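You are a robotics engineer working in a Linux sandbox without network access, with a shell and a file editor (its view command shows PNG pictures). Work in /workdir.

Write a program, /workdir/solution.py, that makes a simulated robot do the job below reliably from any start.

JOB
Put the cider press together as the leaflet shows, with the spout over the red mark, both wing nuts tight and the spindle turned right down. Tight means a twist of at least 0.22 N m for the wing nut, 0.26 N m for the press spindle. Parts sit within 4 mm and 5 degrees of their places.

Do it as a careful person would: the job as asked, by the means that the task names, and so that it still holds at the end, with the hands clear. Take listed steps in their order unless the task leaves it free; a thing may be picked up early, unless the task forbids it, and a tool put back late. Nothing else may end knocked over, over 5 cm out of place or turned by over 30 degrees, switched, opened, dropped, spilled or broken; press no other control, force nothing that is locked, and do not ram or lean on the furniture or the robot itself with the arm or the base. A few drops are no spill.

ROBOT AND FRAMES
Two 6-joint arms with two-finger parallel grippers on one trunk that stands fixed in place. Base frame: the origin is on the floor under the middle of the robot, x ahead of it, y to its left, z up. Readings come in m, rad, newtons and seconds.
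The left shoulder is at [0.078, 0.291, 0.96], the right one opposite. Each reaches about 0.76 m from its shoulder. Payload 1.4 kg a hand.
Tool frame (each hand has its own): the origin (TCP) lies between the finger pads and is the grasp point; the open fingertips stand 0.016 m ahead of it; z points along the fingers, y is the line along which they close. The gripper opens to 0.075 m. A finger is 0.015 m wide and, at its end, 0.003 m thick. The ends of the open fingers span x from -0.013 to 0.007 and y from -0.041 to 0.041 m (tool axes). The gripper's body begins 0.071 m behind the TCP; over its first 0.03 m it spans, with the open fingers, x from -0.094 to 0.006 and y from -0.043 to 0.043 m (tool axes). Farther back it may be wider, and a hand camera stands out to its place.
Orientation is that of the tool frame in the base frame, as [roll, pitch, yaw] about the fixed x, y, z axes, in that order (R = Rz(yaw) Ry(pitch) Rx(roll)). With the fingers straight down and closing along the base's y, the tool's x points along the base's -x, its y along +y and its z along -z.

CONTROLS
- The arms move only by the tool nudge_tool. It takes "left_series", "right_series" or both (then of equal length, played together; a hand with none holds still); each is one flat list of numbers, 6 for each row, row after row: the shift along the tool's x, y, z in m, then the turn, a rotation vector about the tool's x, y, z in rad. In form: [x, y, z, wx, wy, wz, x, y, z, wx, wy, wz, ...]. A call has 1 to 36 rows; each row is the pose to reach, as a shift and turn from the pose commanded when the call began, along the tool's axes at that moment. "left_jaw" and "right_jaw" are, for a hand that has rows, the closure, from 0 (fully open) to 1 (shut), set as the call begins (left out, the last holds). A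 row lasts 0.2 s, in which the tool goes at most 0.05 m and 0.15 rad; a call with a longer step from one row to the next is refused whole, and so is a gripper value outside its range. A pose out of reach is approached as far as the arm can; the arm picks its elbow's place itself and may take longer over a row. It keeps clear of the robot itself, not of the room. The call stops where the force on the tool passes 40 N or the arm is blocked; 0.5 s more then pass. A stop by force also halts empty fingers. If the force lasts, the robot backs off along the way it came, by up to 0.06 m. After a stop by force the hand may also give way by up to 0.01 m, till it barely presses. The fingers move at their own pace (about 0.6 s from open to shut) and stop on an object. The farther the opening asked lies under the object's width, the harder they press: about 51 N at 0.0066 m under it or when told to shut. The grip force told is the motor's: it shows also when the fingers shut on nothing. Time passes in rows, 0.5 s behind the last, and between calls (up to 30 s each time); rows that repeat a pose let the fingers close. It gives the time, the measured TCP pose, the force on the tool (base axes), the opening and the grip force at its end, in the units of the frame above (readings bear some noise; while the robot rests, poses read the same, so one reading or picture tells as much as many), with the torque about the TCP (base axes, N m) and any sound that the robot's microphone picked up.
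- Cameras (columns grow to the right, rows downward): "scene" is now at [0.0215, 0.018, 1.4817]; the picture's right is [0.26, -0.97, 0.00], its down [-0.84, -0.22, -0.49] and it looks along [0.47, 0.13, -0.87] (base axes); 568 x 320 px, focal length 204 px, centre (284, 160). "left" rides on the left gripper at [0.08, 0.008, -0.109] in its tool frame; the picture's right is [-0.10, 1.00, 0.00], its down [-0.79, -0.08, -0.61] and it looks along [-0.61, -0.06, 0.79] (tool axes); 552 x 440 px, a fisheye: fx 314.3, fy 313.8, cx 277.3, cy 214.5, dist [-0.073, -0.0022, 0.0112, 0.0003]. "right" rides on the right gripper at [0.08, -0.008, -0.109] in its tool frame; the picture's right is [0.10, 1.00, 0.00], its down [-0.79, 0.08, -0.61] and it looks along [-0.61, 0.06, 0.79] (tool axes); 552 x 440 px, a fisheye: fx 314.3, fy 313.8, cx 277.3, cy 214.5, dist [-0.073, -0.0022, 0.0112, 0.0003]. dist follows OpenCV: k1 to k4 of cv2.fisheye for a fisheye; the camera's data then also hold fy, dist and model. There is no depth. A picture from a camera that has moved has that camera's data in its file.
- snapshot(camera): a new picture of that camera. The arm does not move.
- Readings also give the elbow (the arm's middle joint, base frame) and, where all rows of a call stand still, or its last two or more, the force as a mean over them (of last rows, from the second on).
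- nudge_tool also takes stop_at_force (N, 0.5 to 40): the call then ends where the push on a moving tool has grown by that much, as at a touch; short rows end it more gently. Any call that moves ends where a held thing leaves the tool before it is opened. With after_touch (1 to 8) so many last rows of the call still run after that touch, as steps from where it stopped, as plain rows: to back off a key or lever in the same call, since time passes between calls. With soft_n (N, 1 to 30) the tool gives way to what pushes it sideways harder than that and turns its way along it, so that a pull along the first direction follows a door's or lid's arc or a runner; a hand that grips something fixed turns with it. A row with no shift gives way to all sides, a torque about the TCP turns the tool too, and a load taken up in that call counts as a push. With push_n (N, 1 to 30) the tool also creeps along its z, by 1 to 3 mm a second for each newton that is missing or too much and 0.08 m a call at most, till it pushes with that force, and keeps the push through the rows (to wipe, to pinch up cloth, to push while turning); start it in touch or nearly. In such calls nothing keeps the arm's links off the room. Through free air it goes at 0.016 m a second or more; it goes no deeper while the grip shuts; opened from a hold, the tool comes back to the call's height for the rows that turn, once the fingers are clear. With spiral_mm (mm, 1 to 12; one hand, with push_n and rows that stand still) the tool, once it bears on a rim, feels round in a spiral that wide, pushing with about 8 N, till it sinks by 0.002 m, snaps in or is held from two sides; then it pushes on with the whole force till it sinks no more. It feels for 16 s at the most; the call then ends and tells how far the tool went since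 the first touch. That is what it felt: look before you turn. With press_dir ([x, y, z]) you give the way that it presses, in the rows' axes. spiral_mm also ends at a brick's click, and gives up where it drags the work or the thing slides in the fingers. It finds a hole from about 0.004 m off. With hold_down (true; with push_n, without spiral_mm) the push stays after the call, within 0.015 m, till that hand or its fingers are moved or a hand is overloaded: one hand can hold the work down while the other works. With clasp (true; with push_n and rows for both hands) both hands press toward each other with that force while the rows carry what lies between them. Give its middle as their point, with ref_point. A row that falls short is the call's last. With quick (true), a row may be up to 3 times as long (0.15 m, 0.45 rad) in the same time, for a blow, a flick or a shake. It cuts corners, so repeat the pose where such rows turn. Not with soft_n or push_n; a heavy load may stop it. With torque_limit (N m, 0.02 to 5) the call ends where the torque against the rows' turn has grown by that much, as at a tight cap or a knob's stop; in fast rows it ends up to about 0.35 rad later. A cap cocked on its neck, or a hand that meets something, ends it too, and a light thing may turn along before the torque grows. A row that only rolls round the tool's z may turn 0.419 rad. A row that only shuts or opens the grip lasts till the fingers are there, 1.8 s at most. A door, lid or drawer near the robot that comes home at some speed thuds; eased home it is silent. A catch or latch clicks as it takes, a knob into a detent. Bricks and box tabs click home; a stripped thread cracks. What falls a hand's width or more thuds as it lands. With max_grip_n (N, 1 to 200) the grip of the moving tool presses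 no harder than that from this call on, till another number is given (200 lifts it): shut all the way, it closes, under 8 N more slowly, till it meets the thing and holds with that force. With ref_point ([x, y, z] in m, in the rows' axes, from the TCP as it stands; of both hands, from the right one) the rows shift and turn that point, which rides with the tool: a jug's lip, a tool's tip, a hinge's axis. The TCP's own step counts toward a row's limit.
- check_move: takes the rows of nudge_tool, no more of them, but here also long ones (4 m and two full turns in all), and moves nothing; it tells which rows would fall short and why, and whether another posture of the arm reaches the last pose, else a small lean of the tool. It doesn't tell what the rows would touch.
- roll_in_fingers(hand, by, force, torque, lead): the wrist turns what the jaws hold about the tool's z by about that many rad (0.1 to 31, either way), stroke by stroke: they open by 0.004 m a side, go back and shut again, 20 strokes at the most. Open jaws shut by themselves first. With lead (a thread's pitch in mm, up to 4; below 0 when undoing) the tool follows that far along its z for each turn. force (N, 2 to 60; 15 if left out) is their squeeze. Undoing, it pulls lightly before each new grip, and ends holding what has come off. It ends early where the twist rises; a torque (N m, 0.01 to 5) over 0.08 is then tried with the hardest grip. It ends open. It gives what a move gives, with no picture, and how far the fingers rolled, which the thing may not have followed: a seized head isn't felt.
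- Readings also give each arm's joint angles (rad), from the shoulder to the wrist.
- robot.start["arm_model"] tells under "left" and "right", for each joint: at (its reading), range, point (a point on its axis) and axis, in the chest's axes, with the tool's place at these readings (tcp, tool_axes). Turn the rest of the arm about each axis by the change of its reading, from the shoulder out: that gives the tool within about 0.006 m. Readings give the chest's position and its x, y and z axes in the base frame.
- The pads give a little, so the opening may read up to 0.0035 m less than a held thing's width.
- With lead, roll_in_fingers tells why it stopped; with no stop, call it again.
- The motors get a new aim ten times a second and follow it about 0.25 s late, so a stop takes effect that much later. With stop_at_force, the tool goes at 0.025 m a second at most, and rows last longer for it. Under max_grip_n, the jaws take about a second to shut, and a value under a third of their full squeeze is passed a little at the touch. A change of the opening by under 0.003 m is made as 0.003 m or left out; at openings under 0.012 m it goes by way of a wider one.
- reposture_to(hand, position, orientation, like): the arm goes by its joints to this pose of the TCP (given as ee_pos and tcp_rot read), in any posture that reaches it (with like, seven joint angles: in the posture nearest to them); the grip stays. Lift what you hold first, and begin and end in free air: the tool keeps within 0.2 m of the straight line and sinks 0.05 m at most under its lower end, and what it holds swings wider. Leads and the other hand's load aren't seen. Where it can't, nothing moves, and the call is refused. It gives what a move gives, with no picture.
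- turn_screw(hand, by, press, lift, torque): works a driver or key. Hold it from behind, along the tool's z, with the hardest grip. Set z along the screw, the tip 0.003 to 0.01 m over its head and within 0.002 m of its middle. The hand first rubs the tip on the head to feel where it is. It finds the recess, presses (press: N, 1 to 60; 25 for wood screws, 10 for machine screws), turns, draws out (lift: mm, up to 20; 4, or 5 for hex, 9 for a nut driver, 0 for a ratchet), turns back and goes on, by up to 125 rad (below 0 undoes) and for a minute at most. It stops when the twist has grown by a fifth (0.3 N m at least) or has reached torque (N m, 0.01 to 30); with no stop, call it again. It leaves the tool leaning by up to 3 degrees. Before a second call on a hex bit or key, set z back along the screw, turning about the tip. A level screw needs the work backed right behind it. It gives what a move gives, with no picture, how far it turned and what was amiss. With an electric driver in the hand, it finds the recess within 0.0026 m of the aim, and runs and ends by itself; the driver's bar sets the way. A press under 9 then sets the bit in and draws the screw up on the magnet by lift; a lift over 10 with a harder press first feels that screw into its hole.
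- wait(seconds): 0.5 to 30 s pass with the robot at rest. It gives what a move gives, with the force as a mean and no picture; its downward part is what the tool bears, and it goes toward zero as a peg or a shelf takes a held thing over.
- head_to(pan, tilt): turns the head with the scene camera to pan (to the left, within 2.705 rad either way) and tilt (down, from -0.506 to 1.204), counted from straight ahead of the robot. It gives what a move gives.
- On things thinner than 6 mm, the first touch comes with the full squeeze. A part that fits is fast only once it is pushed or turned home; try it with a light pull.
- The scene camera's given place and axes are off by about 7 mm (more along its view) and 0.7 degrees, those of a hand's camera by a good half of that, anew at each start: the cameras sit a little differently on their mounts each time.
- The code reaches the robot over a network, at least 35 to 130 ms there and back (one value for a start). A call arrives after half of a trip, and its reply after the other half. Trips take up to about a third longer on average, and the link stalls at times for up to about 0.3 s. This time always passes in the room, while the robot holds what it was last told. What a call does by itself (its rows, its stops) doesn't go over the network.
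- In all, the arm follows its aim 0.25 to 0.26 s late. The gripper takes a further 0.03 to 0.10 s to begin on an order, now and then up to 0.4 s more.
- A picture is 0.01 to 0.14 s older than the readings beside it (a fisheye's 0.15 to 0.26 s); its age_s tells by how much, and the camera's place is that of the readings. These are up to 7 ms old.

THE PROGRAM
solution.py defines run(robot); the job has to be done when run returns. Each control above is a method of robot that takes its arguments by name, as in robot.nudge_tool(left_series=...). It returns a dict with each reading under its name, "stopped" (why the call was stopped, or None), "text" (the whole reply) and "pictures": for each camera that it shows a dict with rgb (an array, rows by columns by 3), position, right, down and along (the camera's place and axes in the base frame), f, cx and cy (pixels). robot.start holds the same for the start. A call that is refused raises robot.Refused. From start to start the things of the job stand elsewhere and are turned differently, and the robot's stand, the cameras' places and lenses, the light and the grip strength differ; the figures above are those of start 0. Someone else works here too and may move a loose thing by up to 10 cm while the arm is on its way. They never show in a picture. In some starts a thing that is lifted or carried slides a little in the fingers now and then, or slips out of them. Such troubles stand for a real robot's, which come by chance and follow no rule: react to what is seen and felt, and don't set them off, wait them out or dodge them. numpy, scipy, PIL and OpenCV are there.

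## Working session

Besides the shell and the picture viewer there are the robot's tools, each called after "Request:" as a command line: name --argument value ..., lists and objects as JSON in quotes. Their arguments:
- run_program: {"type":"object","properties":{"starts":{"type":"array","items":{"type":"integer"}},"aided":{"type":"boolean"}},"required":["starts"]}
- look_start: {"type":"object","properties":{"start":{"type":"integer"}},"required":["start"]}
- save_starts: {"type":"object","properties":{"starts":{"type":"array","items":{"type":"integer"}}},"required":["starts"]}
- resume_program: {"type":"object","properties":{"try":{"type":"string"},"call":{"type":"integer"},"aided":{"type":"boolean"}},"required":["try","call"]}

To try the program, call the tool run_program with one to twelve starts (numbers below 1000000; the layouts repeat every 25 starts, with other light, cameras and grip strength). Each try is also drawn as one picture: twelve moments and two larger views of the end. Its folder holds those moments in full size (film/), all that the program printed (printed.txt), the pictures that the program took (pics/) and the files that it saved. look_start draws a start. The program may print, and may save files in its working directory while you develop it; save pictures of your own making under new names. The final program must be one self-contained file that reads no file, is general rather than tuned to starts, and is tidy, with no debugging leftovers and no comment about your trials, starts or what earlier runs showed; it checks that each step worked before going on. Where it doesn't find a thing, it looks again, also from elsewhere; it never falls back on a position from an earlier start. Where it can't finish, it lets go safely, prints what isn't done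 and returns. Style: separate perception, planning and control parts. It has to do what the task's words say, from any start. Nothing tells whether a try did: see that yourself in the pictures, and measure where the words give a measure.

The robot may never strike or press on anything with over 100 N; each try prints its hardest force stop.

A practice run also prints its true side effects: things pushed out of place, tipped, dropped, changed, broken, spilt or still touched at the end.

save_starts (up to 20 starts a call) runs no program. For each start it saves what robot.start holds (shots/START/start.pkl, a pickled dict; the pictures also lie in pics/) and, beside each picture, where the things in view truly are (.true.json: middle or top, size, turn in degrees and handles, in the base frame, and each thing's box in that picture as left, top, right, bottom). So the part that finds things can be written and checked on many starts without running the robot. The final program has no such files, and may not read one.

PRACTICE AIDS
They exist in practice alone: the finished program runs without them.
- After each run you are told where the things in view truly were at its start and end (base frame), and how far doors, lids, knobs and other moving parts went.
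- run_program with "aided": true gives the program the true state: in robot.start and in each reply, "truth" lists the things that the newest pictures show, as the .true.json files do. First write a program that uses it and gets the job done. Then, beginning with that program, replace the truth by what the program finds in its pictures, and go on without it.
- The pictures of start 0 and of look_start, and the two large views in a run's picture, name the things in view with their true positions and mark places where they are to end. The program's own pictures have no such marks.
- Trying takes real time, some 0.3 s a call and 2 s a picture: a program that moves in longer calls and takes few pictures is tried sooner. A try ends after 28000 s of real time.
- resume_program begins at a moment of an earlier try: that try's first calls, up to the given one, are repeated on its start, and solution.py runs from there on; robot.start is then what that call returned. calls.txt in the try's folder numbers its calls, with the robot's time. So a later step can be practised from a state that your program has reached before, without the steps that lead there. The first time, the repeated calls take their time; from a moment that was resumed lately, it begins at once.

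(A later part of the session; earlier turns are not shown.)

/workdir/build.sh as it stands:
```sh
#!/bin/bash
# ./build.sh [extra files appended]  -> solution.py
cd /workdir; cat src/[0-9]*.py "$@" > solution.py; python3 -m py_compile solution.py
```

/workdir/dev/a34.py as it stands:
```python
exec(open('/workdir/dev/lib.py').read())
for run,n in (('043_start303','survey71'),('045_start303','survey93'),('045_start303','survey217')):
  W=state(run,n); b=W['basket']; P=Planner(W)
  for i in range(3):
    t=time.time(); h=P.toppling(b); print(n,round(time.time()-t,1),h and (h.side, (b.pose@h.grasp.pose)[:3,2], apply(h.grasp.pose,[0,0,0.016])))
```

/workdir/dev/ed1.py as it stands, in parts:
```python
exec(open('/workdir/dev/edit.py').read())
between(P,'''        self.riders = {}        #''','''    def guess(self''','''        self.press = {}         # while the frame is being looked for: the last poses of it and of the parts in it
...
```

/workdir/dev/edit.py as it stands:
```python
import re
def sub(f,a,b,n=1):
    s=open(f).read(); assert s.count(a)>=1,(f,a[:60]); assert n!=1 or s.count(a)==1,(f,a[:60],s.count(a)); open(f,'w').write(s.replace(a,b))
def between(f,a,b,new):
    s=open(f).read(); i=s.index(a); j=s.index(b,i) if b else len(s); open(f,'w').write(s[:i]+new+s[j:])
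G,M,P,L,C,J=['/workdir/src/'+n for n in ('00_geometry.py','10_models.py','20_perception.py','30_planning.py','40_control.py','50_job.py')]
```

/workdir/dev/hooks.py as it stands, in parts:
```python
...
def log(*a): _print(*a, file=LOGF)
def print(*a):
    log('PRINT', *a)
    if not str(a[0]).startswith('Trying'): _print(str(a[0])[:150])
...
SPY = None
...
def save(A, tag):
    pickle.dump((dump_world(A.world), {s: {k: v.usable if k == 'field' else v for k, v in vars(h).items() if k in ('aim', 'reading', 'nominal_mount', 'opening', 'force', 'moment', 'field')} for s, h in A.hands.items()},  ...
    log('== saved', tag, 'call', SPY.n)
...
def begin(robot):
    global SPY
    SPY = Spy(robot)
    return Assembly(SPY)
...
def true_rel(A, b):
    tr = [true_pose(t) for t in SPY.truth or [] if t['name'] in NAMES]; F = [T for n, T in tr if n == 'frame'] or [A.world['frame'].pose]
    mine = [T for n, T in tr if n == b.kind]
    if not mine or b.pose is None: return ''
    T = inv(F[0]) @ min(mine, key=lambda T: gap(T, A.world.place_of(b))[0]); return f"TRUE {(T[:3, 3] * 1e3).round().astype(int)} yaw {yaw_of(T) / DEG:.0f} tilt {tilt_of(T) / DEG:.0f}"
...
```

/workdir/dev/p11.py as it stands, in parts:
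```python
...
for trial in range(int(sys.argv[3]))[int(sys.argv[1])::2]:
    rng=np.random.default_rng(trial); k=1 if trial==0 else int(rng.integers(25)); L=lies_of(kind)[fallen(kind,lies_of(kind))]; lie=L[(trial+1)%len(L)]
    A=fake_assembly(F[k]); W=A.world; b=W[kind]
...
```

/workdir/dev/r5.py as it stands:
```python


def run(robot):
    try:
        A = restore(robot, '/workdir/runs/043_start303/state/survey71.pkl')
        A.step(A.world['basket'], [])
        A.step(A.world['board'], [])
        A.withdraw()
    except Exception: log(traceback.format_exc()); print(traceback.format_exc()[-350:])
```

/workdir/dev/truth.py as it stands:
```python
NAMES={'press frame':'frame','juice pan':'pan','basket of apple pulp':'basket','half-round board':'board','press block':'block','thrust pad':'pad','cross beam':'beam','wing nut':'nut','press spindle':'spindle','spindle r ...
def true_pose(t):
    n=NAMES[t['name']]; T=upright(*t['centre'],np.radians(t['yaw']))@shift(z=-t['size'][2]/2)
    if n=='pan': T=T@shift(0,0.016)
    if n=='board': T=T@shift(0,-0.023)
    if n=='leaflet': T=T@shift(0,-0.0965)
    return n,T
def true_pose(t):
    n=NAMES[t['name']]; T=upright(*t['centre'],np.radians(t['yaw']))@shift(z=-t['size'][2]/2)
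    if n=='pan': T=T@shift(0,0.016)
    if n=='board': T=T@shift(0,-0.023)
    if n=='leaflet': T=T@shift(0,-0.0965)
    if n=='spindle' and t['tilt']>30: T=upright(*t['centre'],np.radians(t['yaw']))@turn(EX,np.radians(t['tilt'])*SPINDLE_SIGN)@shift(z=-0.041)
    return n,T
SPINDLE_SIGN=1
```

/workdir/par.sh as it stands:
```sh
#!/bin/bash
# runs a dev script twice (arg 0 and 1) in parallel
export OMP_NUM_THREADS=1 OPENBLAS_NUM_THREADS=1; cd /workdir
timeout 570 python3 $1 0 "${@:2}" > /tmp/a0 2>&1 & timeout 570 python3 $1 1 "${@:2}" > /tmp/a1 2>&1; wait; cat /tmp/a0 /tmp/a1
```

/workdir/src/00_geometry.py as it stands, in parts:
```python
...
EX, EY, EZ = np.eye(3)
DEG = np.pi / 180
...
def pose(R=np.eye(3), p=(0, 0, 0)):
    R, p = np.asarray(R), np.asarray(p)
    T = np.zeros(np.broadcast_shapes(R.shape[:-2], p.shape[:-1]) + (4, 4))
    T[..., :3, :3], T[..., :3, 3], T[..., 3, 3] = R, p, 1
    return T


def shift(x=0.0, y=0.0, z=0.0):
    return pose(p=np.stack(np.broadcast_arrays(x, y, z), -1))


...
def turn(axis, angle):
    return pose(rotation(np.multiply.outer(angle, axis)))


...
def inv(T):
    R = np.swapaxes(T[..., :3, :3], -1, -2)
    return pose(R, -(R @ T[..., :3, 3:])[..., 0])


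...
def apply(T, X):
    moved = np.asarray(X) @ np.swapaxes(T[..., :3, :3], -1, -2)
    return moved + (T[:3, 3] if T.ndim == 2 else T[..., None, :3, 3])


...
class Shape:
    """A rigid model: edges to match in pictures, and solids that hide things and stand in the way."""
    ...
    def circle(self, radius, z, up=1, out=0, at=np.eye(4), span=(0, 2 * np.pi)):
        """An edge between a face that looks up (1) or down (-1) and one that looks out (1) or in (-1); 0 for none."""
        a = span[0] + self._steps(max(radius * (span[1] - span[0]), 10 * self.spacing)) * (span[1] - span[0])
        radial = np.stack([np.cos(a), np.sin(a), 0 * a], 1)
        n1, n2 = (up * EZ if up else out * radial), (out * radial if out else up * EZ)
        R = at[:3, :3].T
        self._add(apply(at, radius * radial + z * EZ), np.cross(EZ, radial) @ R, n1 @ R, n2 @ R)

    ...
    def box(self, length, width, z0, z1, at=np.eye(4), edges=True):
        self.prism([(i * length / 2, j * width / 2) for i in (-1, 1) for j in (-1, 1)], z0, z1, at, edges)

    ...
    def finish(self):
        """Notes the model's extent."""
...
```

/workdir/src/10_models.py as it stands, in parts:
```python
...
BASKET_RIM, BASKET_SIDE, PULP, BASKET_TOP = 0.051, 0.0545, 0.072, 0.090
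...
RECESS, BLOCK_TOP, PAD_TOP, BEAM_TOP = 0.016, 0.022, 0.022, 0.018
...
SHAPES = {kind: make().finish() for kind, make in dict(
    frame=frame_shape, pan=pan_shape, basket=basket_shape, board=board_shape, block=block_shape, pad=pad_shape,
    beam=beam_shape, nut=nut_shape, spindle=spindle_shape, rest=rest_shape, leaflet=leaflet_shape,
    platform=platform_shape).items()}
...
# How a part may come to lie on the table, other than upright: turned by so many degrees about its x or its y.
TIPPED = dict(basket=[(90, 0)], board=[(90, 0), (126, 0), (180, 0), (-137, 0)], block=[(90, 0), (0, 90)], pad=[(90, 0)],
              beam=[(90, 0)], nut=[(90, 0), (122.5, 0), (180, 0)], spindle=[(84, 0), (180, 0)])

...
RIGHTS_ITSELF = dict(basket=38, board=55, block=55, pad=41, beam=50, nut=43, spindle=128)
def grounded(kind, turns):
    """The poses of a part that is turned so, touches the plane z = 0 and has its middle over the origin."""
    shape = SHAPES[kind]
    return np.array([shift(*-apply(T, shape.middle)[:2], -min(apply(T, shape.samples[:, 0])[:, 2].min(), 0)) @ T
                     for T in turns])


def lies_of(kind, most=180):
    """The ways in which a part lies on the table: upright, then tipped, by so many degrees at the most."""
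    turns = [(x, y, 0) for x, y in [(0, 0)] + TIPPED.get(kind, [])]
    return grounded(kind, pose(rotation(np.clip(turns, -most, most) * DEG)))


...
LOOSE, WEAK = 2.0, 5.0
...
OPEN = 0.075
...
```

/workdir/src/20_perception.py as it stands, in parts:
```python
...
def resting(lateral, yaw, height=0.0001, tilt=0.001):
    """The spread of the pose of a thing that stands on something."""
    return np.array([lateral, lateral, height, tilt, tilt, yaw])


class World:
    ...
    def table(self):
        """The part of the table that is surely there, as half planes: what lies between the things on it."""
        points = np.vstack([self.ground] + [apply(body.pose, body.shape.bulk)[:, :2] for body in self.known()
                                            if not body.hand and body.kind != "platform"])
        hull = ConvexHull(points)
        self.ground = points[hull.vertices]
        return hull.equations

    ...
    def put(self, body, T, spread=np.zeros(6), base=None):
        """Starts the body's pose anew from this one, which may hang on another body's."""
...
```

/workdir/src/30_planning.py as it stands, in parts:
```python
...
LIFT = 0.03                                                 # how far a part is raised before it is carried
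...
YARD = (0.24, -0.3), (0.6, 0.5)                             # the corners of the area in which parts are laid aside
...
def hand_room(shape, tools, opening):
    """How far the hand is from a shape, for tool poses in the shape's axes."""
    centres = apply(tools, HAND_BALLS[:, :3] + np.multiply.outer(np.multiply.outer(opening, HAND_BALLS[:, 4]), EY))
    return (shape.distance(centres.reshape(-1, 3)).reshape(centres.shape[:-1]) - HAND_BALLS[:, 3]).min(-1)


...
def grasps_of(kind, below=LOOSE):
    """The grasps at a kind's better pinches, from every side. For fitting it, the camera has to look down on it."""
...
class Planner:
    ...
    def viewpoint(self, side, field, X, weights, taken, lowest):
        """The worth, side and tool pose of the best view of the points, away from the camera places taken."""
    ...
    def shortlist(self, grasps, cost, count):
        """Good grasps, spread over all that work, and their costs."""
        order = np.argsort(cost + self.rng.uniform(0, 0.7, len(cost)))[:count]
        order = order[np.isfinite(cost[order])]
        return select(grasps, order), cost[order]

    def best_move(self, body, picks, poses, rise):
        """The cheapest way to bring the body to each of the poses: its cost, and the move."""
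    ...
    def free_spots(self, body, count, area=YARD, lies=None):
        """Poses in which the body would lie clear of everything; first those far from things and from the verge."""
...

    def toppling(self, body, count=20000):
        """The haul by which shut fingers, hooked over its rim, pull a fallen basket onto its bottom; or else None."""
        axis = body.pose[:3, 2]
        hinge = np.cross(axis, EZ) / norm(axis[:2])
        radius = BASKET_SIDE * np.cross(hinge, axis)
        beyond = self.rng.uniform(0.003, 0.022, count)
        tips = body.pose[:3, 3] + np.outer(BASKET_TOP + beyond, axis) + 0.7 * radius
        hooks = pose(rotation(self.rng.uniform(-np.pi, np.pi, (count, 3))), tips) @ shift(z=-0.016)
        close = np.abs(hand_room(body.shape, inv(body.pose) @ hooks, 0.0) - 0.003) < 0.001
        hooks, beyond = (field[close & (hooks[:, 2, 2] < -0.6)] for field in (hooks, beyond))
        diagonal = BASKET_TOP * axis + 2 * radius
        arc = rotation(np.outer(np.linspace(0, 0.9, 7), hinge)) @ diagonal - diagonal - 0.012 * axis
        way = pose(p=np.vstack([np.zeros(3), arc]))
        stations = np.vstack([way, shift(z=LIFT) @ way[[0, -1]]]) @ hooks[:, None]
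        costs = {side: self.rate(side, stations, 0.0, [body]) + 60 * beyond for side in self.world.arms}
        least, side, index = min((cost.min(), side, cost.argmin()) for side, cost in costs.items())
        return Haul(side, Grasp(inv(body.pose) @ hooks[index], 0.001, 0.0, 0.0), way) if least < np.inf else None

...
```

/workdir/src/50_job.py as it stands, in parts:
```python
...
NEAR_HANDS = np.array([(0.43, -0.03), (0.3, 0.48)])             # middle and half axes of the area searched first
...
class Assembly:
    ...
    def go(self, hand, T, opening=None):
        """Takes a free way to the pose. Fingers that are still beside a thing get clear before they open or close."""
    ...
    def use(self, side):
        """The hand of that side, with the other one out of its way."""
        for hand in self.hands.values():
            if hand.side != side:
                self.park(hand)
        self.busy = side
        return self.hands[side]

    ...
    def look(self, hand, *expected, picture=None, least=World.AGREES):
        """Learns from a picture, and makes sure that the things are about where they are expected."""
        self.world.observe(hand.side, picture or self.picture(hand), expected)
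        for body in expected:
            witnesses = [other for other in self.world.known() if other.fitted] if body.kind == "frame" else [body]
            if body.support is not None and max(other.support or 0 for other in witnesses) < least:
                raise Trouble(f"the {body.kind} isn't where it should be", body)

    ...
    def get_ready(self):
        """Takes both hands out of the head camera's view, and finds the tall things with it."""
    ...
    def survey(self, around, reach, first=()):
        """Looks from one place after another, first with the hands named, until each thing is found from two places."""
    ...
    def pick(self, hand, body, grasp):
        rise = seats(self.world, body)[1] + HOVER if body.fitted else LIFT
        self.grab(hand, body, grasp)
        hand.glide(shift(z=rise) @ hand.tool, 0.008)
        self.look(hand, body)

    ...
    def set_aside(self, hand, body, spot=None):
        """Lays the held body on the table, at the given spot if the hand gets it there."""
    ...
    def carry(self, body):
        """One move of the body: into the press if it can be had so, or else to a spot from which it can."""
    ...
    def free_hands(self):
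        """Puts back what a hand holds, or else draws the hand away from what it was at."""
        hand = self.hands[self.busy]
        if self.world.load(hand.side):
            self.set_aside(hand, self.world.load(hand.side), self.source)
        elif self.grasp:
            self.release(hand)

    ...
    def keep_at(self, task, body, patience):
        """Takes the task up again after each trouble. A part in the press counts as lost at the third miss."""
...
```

```bash
cd /workdir && cat > /tmp/e1.py <<'E'
exec(open('/workdir/dev/edit.py').read())
sub(L,'def toppling(self, body, count=20000)','def toppling(self, body, count=4000)')
s=open(L).read(); a=s.index('        beyond = self.rng.uniform(0.003, 0.022, count)'); b=s.index('        diagonal = BASKET_TOP')
s=s[:a]+'''        x, y, roll = self.rng.uniform([-0.8, -0.8, -np.pi], [0.8, 0.8, np.pi], (count, 3)).T
        tip = pose(p=body.pose[:3, 3] + BASKET_TOP * axis + 0.75 * radius)
        hooks, beyond = tip @ turn(EX, x) @ turn(EY, np.pi + y) @ turn(EZ, roll) @ shift(z=-0.016), 0
        for _ in range(3):
            lack = 0.003 - hand_room(body.shape, inv(body.pose) @ hooks, 0.0)
            hooks, beyond = pose(p=np.outer(lack, axis)) @ hooks, beyond + lack
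'''+s[b:]
open(L,'w').write(s)
E
python /tmp/e1.py; python dev/a34.py
```

```text
survey71 0.4 ('left', array([ 0.502, -0.113, -0.858]), array([-0.   ,  0.041,  0.109]))
survey71 0.3 ('left', array([ 0.468, -0.119, -0.876]), array([-0.   ,  0.041,  0.108]))
survey71 0.3 ('left', array([ 0.487, -0.115, -0.866]), array([-0.   ,  0.041,  0.109]))
survey93 0.3 ('left', array([ 0.468, -0.388, -0.794]), array([0.   , 0.041, 0.108]))
survey93 0.3 ('left', array([ 0.455, -0.27 , -0.849]), array([0.   , 0.041, 0.108]))
survey93 0.3 ('left', array([ 0.487, -0.115, -0.866]), array([0.   , 0.041, 0.109]))
survey217 1.0 ('left', array([ 0.303, -0.139, -0.943]), array([0.041, 0.005, 0.095]))
survey217 0.9 ('left', array([ 0.297, -0.075, -0.952]), array([0.041, 0.005, 0.095]))
survey217 1.0 ('left', array([ 0.295, -0.114, -0.949]), array([0.041, 0.005, 0.095]))
```

```bash
cd /workdir && ./build.sh dev/hooks.py dev/r5.py; sed -i "/A.step(A.world\['board'\]/d" solution.py
```

```text
(no output)
```

Request:
resume_program --try "043_start303" --call 71 --aided true

```text
start 303: the program ran to its end; ended at 454 s after 90 calls; force stops 0; side effects: none; picture: runs/046_start303/film.png
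truly, at the start (base frame, m): press frame middle [0.404, 0.216, 0.844], turned 85.0 degrees; juice pan middle [0.445, 0.586, 0.752], turned 155.0 degrees; basket of apple pulp middle [0.61, 0.364, 0.785], turned -138.0 degrees; half-round board middle [0.376, -0.088, 0.756], turned 162.0 degrees; half-round board middle [0.532, -0.127, 0.756], turned -85.0 degrees; press block middle [0.622, -0.12, 0.751], turned -3.0 degrees; thrust pad middle [0.296, -0.203, 0.751], turned -98.0 degrees; cross beam middle [0.372, -0.002, 0.749], turned -2.0 degrees; wing nut middle [0.289, -0.071, 0.75], turned -58.0 degrees; wing nut middle [0.384, -0.188, 0.75], turned -177.0 degrees; press spindle middle [0.626, 0.11, 0.751], turned 176.0 degrees
truly, at the end (base frame, m): press frame middle [0.404, 0.216, 0.844], turned 85.0 degrees; juice pan middle [0.417, 0.213, 0.778], turned 82.0 degrees; basket of apple pulp middle [0.404, 0.216, 0.815], turned -60.0 degrees; half-round board middle [0.376, -0.088, 0.756], turned 162.0 degrees; half-round board middle [0.532, -0.127, 0.756], turned -85.0 degrees; press block middle [0.622, -0.12, 0.751], turned -3.0 degrees; thrust pad middle [0.296, -0.203, 0.751], turned -98.0 degrees; cross beam middle [0.372, -0.002, 0.749], turned -2.0 degrees; wing nut middle [0.289, -0.071, 0.75], turned -58.0 degrees; wing nut middle [0.384, -0.188, 0.75], turned -177.0 degrees; press spindle middle [0.627, 0.108, 0.751], turned 177.0 degrees
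```

```bash
cd /workdir && grep -v "^#\|^  see\|search" runs/046_start303/log.txt | cut -c1-170
```

```text
> straighten pan False [-0.6 -0.2 26.3] yaw -2 tilt 0.1  
> righting basket from 90 NONE 
> haul basket l w1 lean 29 c0.0 drag [-130.1  -18.1   29.8] 0.0 (7s)
!! haul: the basket isn't where it should be
PRINT Trying again: the basket isn't where it should be.
== saved survey107 call 107
> survey done at 306s real 147 cpu 87 
> straighten pan False [-0.9  2.5 26.3] yaw -3 tilt 0.1 TRUE [-1  3 26] yaw -3 tilt 0 
> righting basket from 34 NONE 
> haul basket l w7 lean 17 c0.6 drag [35.4 19.3  0. ] 57.2 (9s)
!! haul: the basket isn't where it should be
PRINT Trying again: the basket isn't where it should be.
== saved survey127 call 127
> survey done at 382s real 227 cpu 131 
> inspect pan [-0.2  3.  26.4] yaw -3 tilt 0.1 TRUE [-1  3 26] yaw -3 tilt 0 
> straighten pan False [-0.2  3.  26.4] yaw -3 tilt 0.1 TRUE [-1  3 26] yaw -3 tilt 0 
> transfer basket l w7 lean 8 final True 
> line_up [-0.7  0.2 40. ] yaw 90 tilt 0.1 
> enters True [-0.9  0.5 32.8] yaw 90 tilt 0.2 
> line_up [ 0.5  0.2 31. ] yaw 90 tilt 0.4 
> let_go basket [ 0.7  0.1 29.8] yaw 90 tilt 0.2 TRUE [ 0  0 30] yaw -145 tilt 0 
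> inspect basket [ 0.2  0.7 29.9] yaw 90 tilt 0.1 TRUE [ 0  0 30] yaw -145 tilt 0 
> sits basket True 
== saved fit3 call 160
> keep_at basket done at 447s real 289 cpu 148 
```

```bash
cd /workdir && sed -n 1,160p src/10_models.py; grep -n "def apart" -A12 src/*.py; grep -n "telltale" src/*.py; ls dev
```

```text
# ======================================================================== models
# Each part has its origin in the middle of its underside, with z up.

BASE_TOP, ROD_X, SHOULDER, ROD_TOP = 0.026, 0.102, 0.182, 0.208
PAN_FLOOR, PAN_RIM, PAN_TOP = 0.004, 0.0763, 0.024
BASKET_RIM, BASKET_SIDE, PULP, BASKET_TOP = 0.051, 0.0545, 0.072, 0.090
RIB_Y, BOARD_TOP = 0.020, 0.032
RECESS, BLOCK_TOP, PAD_TOP, BEAM_TOP = 0.016, 0.022, 0.022, 0.018
HUB_FOOT, BAR_Z, SPINDLE_TOP = 0.058, 0.071, 0.082


def frame_shape():
    """The rods stand on the x axis; the red mark is at the -y edge."""
    S = Shape(0.004)
    S.box(0.25, 0.1756, 0, BASE_TOP - 0.0008)
    S.spacing = 0.002
    for s in (-1, 1):
        at = shift(s * ROD_X)
        S.prism([(0.0122 * np.cos(a), 0.0122 * np.sin(a)) for a in np.arange(6) * np.pi / 3], BASE_TOP, 0.030, at)
        S.cylinder(0.0068, 0.030, SHOULDER, at, ends=(False, True))
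        S.cylinder(0.004, SHOULDER, ROD_TOP - 0.0014, at, ends=(False, True))
        for t in (-1, 1):
            S.cylinder(0.0042, BASE_TOP, BASE_TOP + 0.0045, shift(s * 0.0592, t * 0.0592), ends=(False, True))
        S.line((s * 0.016, -0.0878, BASE_TOP), (s * 0.016, -0.0726, BASE_TOP), EZ)
    S.line((-0.016, -0.0726, BASE_TOP), (0.016, -0.0726, BASE_TOP), EZ)
    return S


def pan_shape():
    """The spout points along -y."""
    S = Shape(0.005)
    S.cylinder(0.0778, 0, PAN_TOP, bore=0.0747)
    S.cylinder(0.0747, 0, PAN_FLOOR, ends=(False, False), outline=False)
    S.circle(0.0747, PAN_FLOOR, 0, -1)
    S.spacing = 0.0015
    for a in np.pi / 4 + np.arange(4) * np.pi / 2:
        S.box(0.0072, 0.008, PAN_FLOOR, 0.0112, turn(EZ, a) @ shift(0.0614))
    S.cylinder(0.0063, 0.078, 0.110, shift(z=0.0085) @ turn(EX, np.pi / 2), ends=(False, True))
    S.telltale = (0, -0.097, 0.0085)
    return S


def basket_shape():
    S = Shape(0.004)
    S.cylinder(BASKET_SIDE, 0, BASKET_TOP - 0.0004, bore=0.0473)
    S.cylinder(0.0473, 0, PULP, ends=(False, False), outline=False)
    S.circle(0.0473, PULP - 0.002, 0, -1)
    for z0, z1 in ((0.0127, 0.0217), (0.059, 0.068)):
        S.cylinder(0.0561, z0, z1, bore=BASKET_SIDE)
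    return S


def board_shape():
    """The origin is the middle of the whole round; the board lies on the +y side of it."""
    S = Shape(0.002)
    radius, gap, top = 0.0452, 0.0012, 0.0137
    a0 = np.arcsin(gap / radius)
    x = radius * np.cos(a0)
    S.prism([(radius * np.cos(a), radius * np.sin(a)) for a in np.linspace(a0, np.pi - a0, 13)], 0, top, edges=False)
    for z, s in ((0, -1), (top, 1)):
        S.circle(radius, z, s, 1, span=(a0, np.pi - a0))
        S.line((-x, gap, z), (x, gap, z), s * EZ, -EY)
        S.line((s * x, gap, 0), (s * x, gap, top), s * EX, -EY)
    S.box(0.0557, 0.0116, top, BOARD_TOP - 0.0003, shift(0, RIB_Y))
    return S


def block_shape():
    S = Shape(0.002)
    S.box(0.0438, 0.0718, 0, BLOCK_TOP - 0.0003)
    S.circle(0.0163, BLOCK_TOP - 0.0003)
    return S


def pad_shape():
    S = Shape(0.0015)
    S.cylinder(0.0148, 0.0022, 0.0197)
    S.circle(0.0129, PAD_TOP)
    return S


def beam_shape():
    S = Shape(0.004)
    S.box(0.24, 0.0317, 0, BEAM_TOP - 0.0003)
    S.spacing = 0.0015
    for x, radius in ((-ROD_X, 0.0045), (ROD_X, 0.0045), (0, 0.0117), (0, 0.0072)):
        S.circle(radius, BEAM_TOP - 0.0003, at=shift(x))
    S.telltale = (0, 0, BEAM_TOP)
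    return S


def nut_shape():
    """The wings lie along x."""
    S = Shape(0.001)
    S.cylinder(0.0089, 0, 0.0098)
    S.circle(0.0041, 0.0098)
    S.circle(0.0041, 0, -1)
    wing = [(0.0062, 0.002), (0.0089, 0.002), (0.0199, 0.0112), (0.0199, 0.0198), (0.012, 0.0198), (0.0062, 0.0098)]
    for s in (-1, 1):
        S.prism([(s * x, z) for x, z in wing], -0.0025, 0.0025, turn(EX, np.pi / 2))
    return S


def spindle_shape():
    """The origin is the tip; the bar lies along x."""
    S = Shape(0.0015)
    S.cylinder(0.0067, 0.001, HUB_FOOT, ends=(True, False))
    S.spacing = 0.001
    S.cylinder(0.0128, HUB_FOOT, SPINDLE_TOP - 0.0018)
    S.circle(0.0108, SPINDLE_TOP)
    S.spacing = 0.0015
    for s in (-1, 1):
        S.cylinder(0.0045, 0.013, 0.038, shift(z=BAR_Z) @ turn(EY, s * np.pi / 2), ends=(False, True))
    return S


def rest_shape():
    S = Shape(0.003)
    S.box(0.09, 0.06, 0, 0.0338)
    S.circle(0.0074, 0.0338)
    return S


def leaflet_shape():
    """The origin is the middle of the sheet's foot; the sheet leans back along +y."""
    S = Shape(0.008)
    corners = np.array([(-0.21, 0, 0.002), (0.21, 0, 0.002), (0.21, 0.154, 0.265), (-0.21, 0.154, 0.265)])
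    for a, b in zip(corners, np.roll(corners, 1, 0)):
        S.line(a, b, unit(np.array([0, -0.265, 0.154])))
    S.hull(np.vstack([corners, [(-0.21, 0.193, 0), (0.21, 0.193, 0)]]), edges=False)
    return S


def platform_shape():
    """The plate that carries the robot's arms, with their feet and the mast, in the base frame."""
    S = Shape(0.008)
    front, side, top = 0.166, 0.445, 0.845
    S.box(0.4, 2 * side, TABLE, top, shift(front - 0.2), edges=False)
    S.cylinder(0.05, top, 1.35, shift(-0.03), ends=(False, False), outline=False)
    S.line((front, -side, top), (front, side, top), EZ)
    S.spacing, S.halo = 0.002, 0.007
    for s in (-1, 1):
        S.line((0.11, s * side, top), (front, s * side, top), EZ)
        S.cylinder(0.065, top, 1.05, shift(0.06, s * 0.3), ends=(False, False), outline=False)
    return S


SHAPES = {kind: make().finish() for kind, make in dict(
    frame=frame_shape, pan=pan_shape, basket=basket_shape, board=board_shape, block=block_shape, pad=pad_shape,
    beam=beam_shape, nut=nut_shape, spindle=spindle_shape, rest=rest_shape, leaflet=leaflet_shape,
    platform=platform_shape).items()}
TABLE_TOP = Shape(1)
TABLE_TOP.box(4, 4, 0, TABLE)
ORDER = ("pan", "basket", "board", "block", "pad", "beam", "nut", "spindle")      # as in the leaflet
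STACK, VESSELS = ORDER[:5], ORDER[:2]

# The height over the table at which a part is laid into the press.
SEATED = dict(zip(STACK, np.cumsum([BASE_TOP, PAN_FLOOR, PULP, BOARD_TOP, RECESS])),
src/00_geometry.py:226:    def apart(self, T):
src/00_geometry.py-227-        """How far the model's edges get from all its edges when it is moved so; a symmetry counts for nothing."""
src/00_geometry.py-228-        return cKDTree(self.samples[:, 0]).query(apply(T, self.samples[:, 0]))[0].max()
src/00_geometry.py-229-
src/00_geometry.py-230-    def finish(self):
src/00_geometry.py-231-        """Notes the model's extent."""
src/00_geometry.py-232-        points = self.samples[:, 0]
src/00_geometry.py-233-        self.middle = (points.min(0) + points.max(0)) / 2
src/00_geometry.py-234-        self.radius = norm(points - self.middle).max() + 0.002
src/00_geometry.py-235-        sparse = points[np.unique((points / (self.radius / 8)).round(), axis=0, return_index=True)[1]]
src/00_geometry.py-236-        self.bulk = np.vstack([sparse, self.middle + (sparse[::3] - self.middle) * [0.5, 0.5, 1]])
src/00_geometry.py-237-        self.marks = points[[f(points[:, axis]) for axis in range(3) for f in (np.argmin, np.argmax)]]
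src/00_geometry.py-238-        return self
src/00_geometry.py:132:        self.telltale = None                    # the middle of a small feature without which a fit may be false
src/10_models.py:41:    S.telltale = (0, -0.097, 0.0085)
src/10_models.py:90:    S.telltale = (0, 0, BEAM_TOP)
src/20_perception.py:133:        near = np.flatnonzero(norm(self.X - shape.telltale) < 0.015) if shape.telltale else []
src/20_perception.py:134:        self.telltale = near if len(near) > 24 else None        # the samples on the telltale, if that is in view
src/20_perception.py:153:        """The share of the outline that lies on edges of the picture; none if the telltale is missing."""
src/20_perception.py:154:        if len(self) < 8 or (self.telltale is not None and self.match(M, 3)[3][self.telltale].mean() < 0.4):
src/20_perception.py:618:            merit = (support - doubt[i]) * (outline.telltale is not None or not body.shape.telltale)
a1.py
a13.py
a14.py
a15.py
a16.py
a17.py
a18.py
a19.py
a2.py
a20.py
a21.py
a22.py
a23.py
a24.py
a25.py
a26.py
a27.py
a28.py
a29.py
a30.py
a31.py
a32.py
a33.py
a34.py
b1.pkl
b1.py
b2.pkl
b2.py
ba.py
c1.py
c2.py
cam0.py
d0.py
d1.py
d2.py
d3.py
d4.py
d5.py
d6.py
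d7.py
d8.py
e.sh
ed1.py
edit.py
ex1.py
ex10.py
ex11.py
ex12.py
ex13.py
ex14.py
ex15.py
ex16.py
ex2.py
ex3.py
ex4.py
ex5.py
ex6.py
ex7.py
ex8.py
ex9.py
ex_base.py
f1.py
f2.py
f3.py
fake.py
fing.pkl
full.py
g1.py
geo.py
hooks.py
kin.py
l.sh
l1.py
l2.py
lib.py
m1.py
nudgy.py
o.py
p1.py
p10.py
p11.py
p12.py
p2.py
p3.py
p4.py
p5.py
p6.py
p7.py
p8.py
p9.py
parts.py
pl.py
q.py
r1.py
r2.py
r5.py
raw.py
routes0.pkl
routes1.pkl
s1.pkl
s1.py
s2.py
s20.py
s21.py
seed.py
t1.py
t10.py
t11.py
t12.py
t13.py
t2.py
t3.py
t4.py
t5.py
t5b.py
t6.py
t7.py
t8.py
t9.py
track.py
truth.py
u1.py
u2.py
u3.py
u4.py
u5.py
u6.py
u7.py
u8.py
v1.py
v2.py
v3.py
v4.py
v5.py
v6.py
w.sh
w1.py
w2.py
w3.py
w4.py
w5.py
w6.py
w7.py
y1.py
y2.py
y3.py
y4.py
y5.py
y6.py
y7.py
y8.py
```

```bash
cd /workdir && cat > /tmp/e1.py <<'E'
exec(open('/workdir/dev/edit.py').read())
sub(M,'''TIPPED = dict(basket=[(90, 0)], board=[(90, 0), (126, 0), (180, 0), (-137, 0)], block=[(90, 0), (0, 90)], pad=[(90, 0)],
              beam=[(90, 0)], nut=[(90, 0), (122.5, 0), (180, 0)], spindle=[(84, 0), (180, 0)])''',
'''TIPPED = dict(basket=[(90, 0)], board=[(90, 0), (126, 0), (180, 0), (-137, 0)], block=[(90, 0), (0, 90), (0, 180)],
              pad=[(90, 0)], beam=[(90, 0)], nut=[(90, 0), (122.5, 0), (180, 0)], spindle=[(84, 0), (180, 0)])''')
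E
python /tmp/e1.py; sed -n 80,130p dev/hooks.py | cut -c1-260; cat > dev/ex17.py <<'E'


def run(robot):
    try:
        A = begin(robot); A.get_ready(); A.survey(*NEAR_HANDS, ["right"] * 3 + ["left"] * 3); W = A.world; P = A.planner; W.table()
        for kind, axis in (('block', EY), ('pad', EX), ('beam', EX)):
            b = W[kind]
            for angle in (90, 180):
                lies = grounded(kind, turn(axis, np.array([angle, -angle]) * DEG))
                grasps, spots = grasps_of(kind, WEAK), P.free_spots(b, 400, YARD, lies)
                picks = {side: P.shortlist(grasps, cost, 80) for side, cost in P.picks(b, grasps).items()}
                costs, moves = P.best_move(b, picks, spots, LIFT)
                if angle == 90:
                    nxt = P.free_spots(b, 100, YARD, grounded(kind, turn(axis, np.array([np.pi])))); keep = b.pose
                    for i in np.argsort(costs)[:25]:
                        b.pose = spots[i]
                        pk = {side: P.shortlist(grasps, cost, 50) for side, cost in P.picks(b, grasps).items()}
                        if np.isfinite(P.best_move(b, pk, nxt, LIFT)[0]).sum() > 3: costs[i] -= 100; break
                    b.pose = keep
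                move = moves[costs.argmin()]
                if move is None: print('none', kind, angle); break
                hand = A.use(move.side)
                try: A.pick(hand, b, move.grasp); A.set_aside(hand, b, move.goal)
                except Trouble as t: log('trouble', t); A.free_hands()
            X = apply(b.pose, b.shape.bulk); taken = []
            for i in range(2):
                T = P.viewpoint(hand.side, hand.field, X, np.ones(len(X)), taken, 0.84)[2]
                A.go(hand, T, OPEN); A.look(hand); taken.append((hand.tool @ W.mounts[hand.side])[:3, 3])
        save(A, 'flipped')
    except Exception: log(traceback.format_exc()); print(traceback.format_exc()[-350:])
E
./build.sh dev/hooks.py dev/ex17.py
```

```text
def true_rel(A, b):
    tr = [true_pose(t) for t in SPY.truth or [] if t['name'] in NAMES]; F = [T for n, T in tr if n == 'frame'] or [A.world['frame'].pose]
    mine = [T for n, T in tr if n == b.kind]
    if not mine or b.pose is None: return ''
    T = inv(F[0]) @ min(mine, key=lambda T: gap(T, A.world.place_of(b))[0]); return f"TRUE {(T[:3, 3] * 1e3).round().astype(int)} yaw {yaw_of(T) / DEG:.0f} tilt {tilt_of(T) / DEG:.0f}"
def traced(cls, name, show):
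    f = getattr(cls, name)
    def g(s, *a, **k):
        t = time.process_time()
        try: r = f(s, *a, **k)
        except Trouble as e: log(f'!! {name}: {e}'); raise
        text = show(s, r, *a)
        if text: log(f'> {name}', text, f'({time.process_time() - t:.0f}s)' if cls is not Assembly and time.process_time() - t > 1.5 else '')
        return r
    setattr(cls, name, g)
def gtext(side, g, T=np.eye(4)): return f'{side[0]} w{g.width * 1e3:.0f} lean {180 - tilt_of(T @ g.pose) / DEG:.0f}'
traced(Planner, 'transfer', lambda s, r, b, *a: b.kind + ' ' + (gtext(r.side, r.grasp, b.pose) + f' final {r.final}' if r else 'NONE'))
traced(Planner, 'righting', lambda s, r, b: f'{b.kind} from {tilt_of(b.pose) / DEG:.0f} ' + (gtext(r.side, r.grasp, b.pose) + f' to {tilt_of(r.goal) / DEG:.0f}' if r else 'NONE'))
traced(Planner, 'stroke', lambda s, r, b, *a: gtext(r[0], r[1]) + f' run {r[2] / DEG:.0f}')
traced(Route, 'find', lambda s, r: '')
traced(Assembly, 'line_up', lambda s, r, h, b, *a: rel(s, b))
traced(Assembly, 'enters', lambda s, r, h, b, *a: f'{r} ' + rel(s, b))
traced(Assembly, 'let_go', lambda s, r, h, b, *a: f'{b.kind} ' + rel(s, b) + ' ' + true_rel(s, b))
traced(Assembly, 'see_screw', lambda s, r, h, b, *a: rel(s, b) + ' ' + true_rel(s, b))
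traced(Assembly, 'twist', lambda s, r, h, b, *a: f'{r[0] / DEG:.0f} of {a[0] / DEG:.0f} limit {a[2]} firm {r[1]}')
traced(Assembly, 'keep_at', lambda s, r, task, b, *a: (save(s, f'fit{s.world.bodies.index(b)}'), f'{b.kind} done at {SPY.t:.0f}s real {time.time() - T0:.0f} cpu {time.process_time():.0f}')[1] if task == s.fit else '')
def htext(r, b):
    if not r: return b.kind + ' NONE'
    D = r.way[-1]; m = apply(b.pose, b.shape.middle)
    return b.kind + ' ' + gtext(r.side, r.grasp, b.pose) + f" c{r.grasp.cost:.1f} {'hop' if r.way[1, 2, 3] > 0.01 else 'drag'} {(apply(D, m) - m) * 1e3} {yaw_of(D) / DEG:.1f}"
traced(Planner, 'haul', lambda s, r, b, *a: htext(r, b))
traced(Planner, 'handle', lambda s, r, b: b.kind + ' ' + (gtext(r[0], r[1], b.pose) if r else 'NONE'))
traced(Assembly, 'shift_home', lambda s, r, h, b, m: '')
traced(Assembly, 'inspect', lambda s, r, b: f'{b.kind} ' + rel(s, b) + ' ' + true_rel(s, b))
traced(Assembly, 'straighten', lambda s, r, b, l: f'{b.kind} {r} ' + rel(s, b) + ' ' + true_rel(s, b) if b.fitted else '')
traced(Assembly, 'sits', lambda s, r, b: f'{b.kind} {r}')
traced(Assembly, 'search_press', lambda s, r, b: f'{b.kind} {b.fitted}')
traced(Assembly, 'centred', lambda s, r, h, b, *a: f'{r} ' + rel(s, b))
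traced(Planner, 'hemmed', lambda s, r, *a: 'yes' if r else '')
traced(Planner, 'barred', lambda s, r, b: b.kind if r else '')
traced(Assembly, 'haul', lambda s, r, b, h: f'{b.kind} ' + rel(s, b) + ' ' + true_rel(s, b))
traced(Assembly, 'screw_down', lambda s, r, b: f'{r}')
def codes(W): return ''.join('.' if b.pose is None else b.kind[0].upper() if b.sure else b.kind[0] for b in W.bodies[:-1])
traced(Finder, 'search', lambda s, r, n, p: f'#{SPY.n} {n} {codes(s.world)} {(p.pose[:3, 3] * 100).round().astype(int)}')
traced(Assembly, 'survey', lambda s, r, *a: (save(s, f'survey{SPY.n}'), f'done at {SPY.t:.0f}s real {time.time() - T0:.0f} cpu {time.process_time():.0f}')[1])
def restore_at(robot, run, saved, n):
    """resume at call n - 1, where n is a snapshot's number; the commanded pose is taken to be the reading"""
    A = restore(robot, f'/workdir/runs/{run}/state/{saved}.pkl'); SPY.n = n - 1
    d, name, _ = pickle.load(open(f'/workdir/runs/{run}/state/{n:03d}.pkl', 'rb')); load_world(A.world, d); A.busy = name
    for h in A.hands.values(): h._read(robot.start); h.aim = h.reading
    return A
```

Request:
run_program --starts '[26,34,40]' --aided true

```text
start 26: the program ran to its end; ended at 68 s after 25 calls; force stops 0; side effects: none; picture: runs/047_start26/film.png
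truly, at the start (base frame, m): press frame middle [0.4, 0.233, 0.844], turned -88.0 degrees; juice pan middle [0.351, 0.551, 0.752], turned 26.0 degrees; basket of apple pulp middle [0.593, 0.341, 0.785], turned 11.0 degrees; half-round board middle [0.243, 0.014, 0.756], turned -16.0 degrees; half-round board middle [0.28, -0.145, 0.756], turned -128.0 degrees; press block middle [0.43, -0.074, 0.751], turned -56.0 degrees; thrust pad middle [0.459, -0.157, 0.751], turned 153.0 degrees; cross beam middle [0.44, 0.012, 0.749], turned 3.0 degrees; wing nut middle [0.283, -0.292, 0.75], turned -16.0 degrees; wing nut middle [0.521, -0.135, 0.75], turned -60.0 degrees; press spindle middle [0.639, -0.005, 0.752], turned -119.0 degrees
truly, at the end (base frame, m): press frame middle [0.4, 0.233, 0.844], turned -88.0 degrees; juice pan middle [0.351, 0.551, 0.752], turned 26.0 degrees; basket of apple pulp middle [0.593, 0.341, 0.785], turned 11.0 degrees; half-round board middle [0.243, 0.014, 0.756], turned -16.0 degrees; half-round board middle [0.28, -0.145, 0.756], turned -128.0 degrees; press block middle [0.43, -0.074, 0.751], turned -56.0 degrees; thrust pad middle [0.459, -0.157, 0.751], turned 153.0 degrees; cross beam middle [0.44, 0.012, 0.749], turned 3.0 degrees; wing nut middle [0.283, -0.292, 0.75], turned -16.0 degrees; wing nut middle [0.521, -0.135, 0.75], turned -60.0 degrees; spindle rest middle [0.558, 0.115, 0.757], turned -90.0 degrees; leaflet middle [0.769, -0.12, 0.873], turned -92.0 degrees
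none
Traceback (most recent call last):
  File "solution.py", line 2716, in run
    T = P.viewpoint(hand.side, hand.field, X, np.ones(len(X)), taken, 0.84)

start 34: the program ran to its end; ended at 81 s after 27 calls; force stops 0; side effects: none; picture: runs/047_start34/film.png
truly, at the start (base frame, m): press frame middle [0.386, 0.227, 0.844], turned -86.0 degrees; juice pan middle [0.404, 0.579, 0.752], turned -143.0 degrees; basket of apple pulp middle [0.639, 0.429, 0.785], turned -125.0 degrees; half-round board middle [0.27, -0.171, 0.756], turned -107.0 degrees; half-round board middle [0.432, -0.1, 0.756], turned -167.0 degrees; press block middle [0.589, -0.065, 0.751], turned -178.0 degrees; thrust pad middle [0.247, -0.006, 0.751], turned -142.0 degrees; cross beam middle [0.416, 0.007, 0.749], turned 4.0 degrees; wing nut middle [0.477, -0.267, 0.75], turned 103.0 degrees; wing nut middle [0.329, -0.081, 0.75], turned -110.0 degrees; press spindle middle [0.596, 0.034, 0.751], turned 78.0 degrees; spindle rest middle [0.558, 0.115, 0.757], turned -90.0 degrees
truly, at the end (base frame, m): press frame middle [0.386, 0.227, 0.844], turned -86.0 degrees; juice pan middle [0.404, 0.579, 0.752], turned -143.0 degrees; basket of apple pulp middle [0.639, 0.429, 0.785], turned -125.0 degrees; half-round board middle [0.27, -0.171, 0.756], turned -107.0 degrees; half-round board middle [0.432, -0.1, 0.756], turned -167.0 degrees; press block middle [0.589, -0.065, 0.751], turned -178.0 degrees; thrust pad middle [0.247, -0.006, 0.751], turned -142.0 degrees; cross beam middle [0.416, 0.007, 0.749], turned 4.0 degrees; wing nut middle [0.477, -0.267, 0.75], turned 103.0 degrees; wing nut middle [0.329, -0.081, 0.75], turned -110.0 degrees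; press spindle middle [0.596, 0.034, 0.751], turned 78.0 degrees; leaflet middle [0.769, -0.073, 0.873], turned -90.0 degrees; spindle rest middle [0.558, 0.115, 0.757], turned -90.0 degrees
none
Traceback (most recent call last):
  File "solution.py", line 2716, in run
    T = P.viewpoint(hand.side, hand.field, X, np.ones(len(X)), taken, 0.84)

start 40: the program ran to its end; ended at 103 s after 36 calls; force stops 0; side effects: none; picture: runs/047_start40/film.png
truly, at the start (base frame, m): press frame middle [0.465, 0.189, 0.844], turned -92.0 degrees; juice pan middle [0.359, 0.472, 0.752], turned 77.0 degrees; basket of apple pulp middle [0.556, 0.434, 0.785], turned -7.0 degrees; half-round board middle [0.324, -0.085, 0.756], turned 129.0 degrees; half-round board middle [0.449, -0.076, 0.756], turned -142.0 degrees; press block middle [0.554, -0.205, 0.751], turned -93.0 degrees; thrust pad middle [0.557, -0.095, 0.751], turned -169.0 degrees; cross beam middle [0.485, 0.017, 0.749], turned 0.0 degrees; wing nut middle [0.401, -0.228, 0.75], turned -25.0 degrees; wing nut middle [0.47, -0.211, 0.75], turned -113.0 degrees; press spindle middle [0.65, 0.274, 0.751], turned 56.0 degrees; spindle rest middle [0.608, 0.115, 0.757], turned -90.0 degrees
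truly, at the end (base frame, m): press frame middle [0.465, 0.189, 0.844], turned -92.0 degrees; juice pan middle [0.359, 0.472, 0.752], turned 77.0 degrees; basket of apple pulp middle [0.556, 0.434, 0.785], turned -7.0 degrees; half-round board middle [0.324, -0.085, 0.756], turned 129.0 degrees; half-round board middle [0.449, -0.076, 0.756], turned -142.0 degrees; press block middle [0.554, -0.205, 0.751], turned -93.0 degrees; thrust pad middle [0.557, -0.095, 0.751], turned -169.0 degrees; cross beam middle [0.485, 0.017, 0.749], turned 0.0 degrees; wing nut middle [0.401, -0.228, 0.75], turned -25.0 degrees; wing nut middle [0.47, -0.211, 0.75], turned -113.0 degrees; press spindle middle [0.65, 0.274, 0.751], turned 56.0 degrees; spindle rest middle [0.608, 0.115, 0.757], turned -90.0 degrees
none
Traceback (most recent call last):
  File "solution.py", line 2716, in run
    T = P.viewpoint(hand.side, hand.field, X, np.ones(len(X)), taken, 0.84)
```

```bash
cd /workdir && sed -i 's/block=\[(90, 0), (0, 90), (0, 180)\]/block=[(90, 0), (180, 0), (0, 90)]/' src/10_models.py && sed 's/lie=L\[(trial+1)%len(L)\]/lie=L[1]/' dev/p11.py > dev/p11b.py && time timeout 400 ./par.sh dev/p11b.py block 16 | cut -c1-200
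```

```text
0 1 [0.53 0.36] 180 Hl l45>90>90 l15>55>0 l8 8s
2 20 [0.57 0.34] 180 Hl l45>90>90 l30>30>0 l0 8s
4 18 [0.69 0.12] 180 !no hand gets at the block.>180>180 !no hand gets at the block.>180>180 !no hand gets at the block.XXX 15s
6 11 [0.55 0.26] 180 l45>90>90 l38>30>0 l15 5s
8 17 [0.65 0.33] 180 Hl l45>90>90 l0>44>0 l15 6s
10 19 [0.54 0.37] 180 Hl l45>90>90 r15>30>0 l22 10s
12 15 [0.35 0.41] 180 Hl l45>90>90 l30>30>0 l8 8s
14 3 [0.46 0.38] 180 Hl l30>90>90 l8>55>0 l15 8s
1 11 [0.34 0.28] 180 l45>90>90 l30>30>0 l15 5s
3 20 [0.42 0.48] 180 l45>90>90 l30>30>0 l0 4s
5 16 [0.38 0.  ] 180 r45>90>90 l30>30>0 l22 5s
7 23 [ 0.52 -0.11] 180 r45>90>90 l38>30>0 l15 6s
9 10 [0.55 0.38] 180 l45>90>90 l8>44>0 l30 3s
11 3 [0.52 0.4 ] 180 l38>90>90 l8>55>0 l0 5s
13 22 [0.59 0.33] 180 l45>90>90 l8>55>0 l8 3s
15 23 [0.63 0.26] 180 l45>90>90 l22>30>0 l7 4s
real	1m10.134s
user	1m46.241s
sys	0m0.752s
```

```bash
cd /workdir && cat > dev/ex17.py <<'E'


def run(robot):
    try:
        A = begin(robot); A.get_ready(); A.survey(*NEAR_HANDS, ["right"] * 3 + ["left"] * 3); W = A.world; P = A.planner; W.table()
        def show(b):
            hand = A.hands[A.busy]; X = apply(b.pose, b.shape.bulk)
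            A.go(hand, P.viewpoint(hand.side, hand.field, X, np.ones(len(X)), [], 0.84)[2], OPEN); A.look(hand); log('SHOW', b.kind, SPY.n, true_rel(A, b))
        def right(b): return not b.fallen or A.carry(b)
        b = W['block']; S = Shape(0.002); S.box(0.0438, 0.0718, 0, BLOCK_TOP - 0.0003); S.circle(0.0163, 0, -1); S.finish()
        for shape in (S, SHAPES['block']):
            b.shape, b.sure, b.lies = shape, False, lies_of('block')
            try: A.keep_at(right, b, 12); show(b)
            except Trouble as t: print(str(t))
        for kind in ('pad', 'beam'):
            b = W[kind]; TIPPED[kind].append((180, 0)); RIGHTS_ITSELF[kind] = 1e-3
            W.put(b, b.pose @ shift(z=2 * b.shape.middle[2]) @ turn(EX, np.pi), resting(0.001, 0.01))
            look = A.look; A.look = lambda hand, *e, **k: look(hand)
            for i in range(6):
                try:
                    if right(b): break
                except Trouble as t: log('trouble', t); A.free_hands()
            show(b); A.look = look
        save(A, 'flipped')
    except Exception: log(traceback.format_exc()); print(traceback.format_exc()[-150:])
E
./build.sh dev/hooks.py dev/ex17.py
```

```text
(no output)
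```

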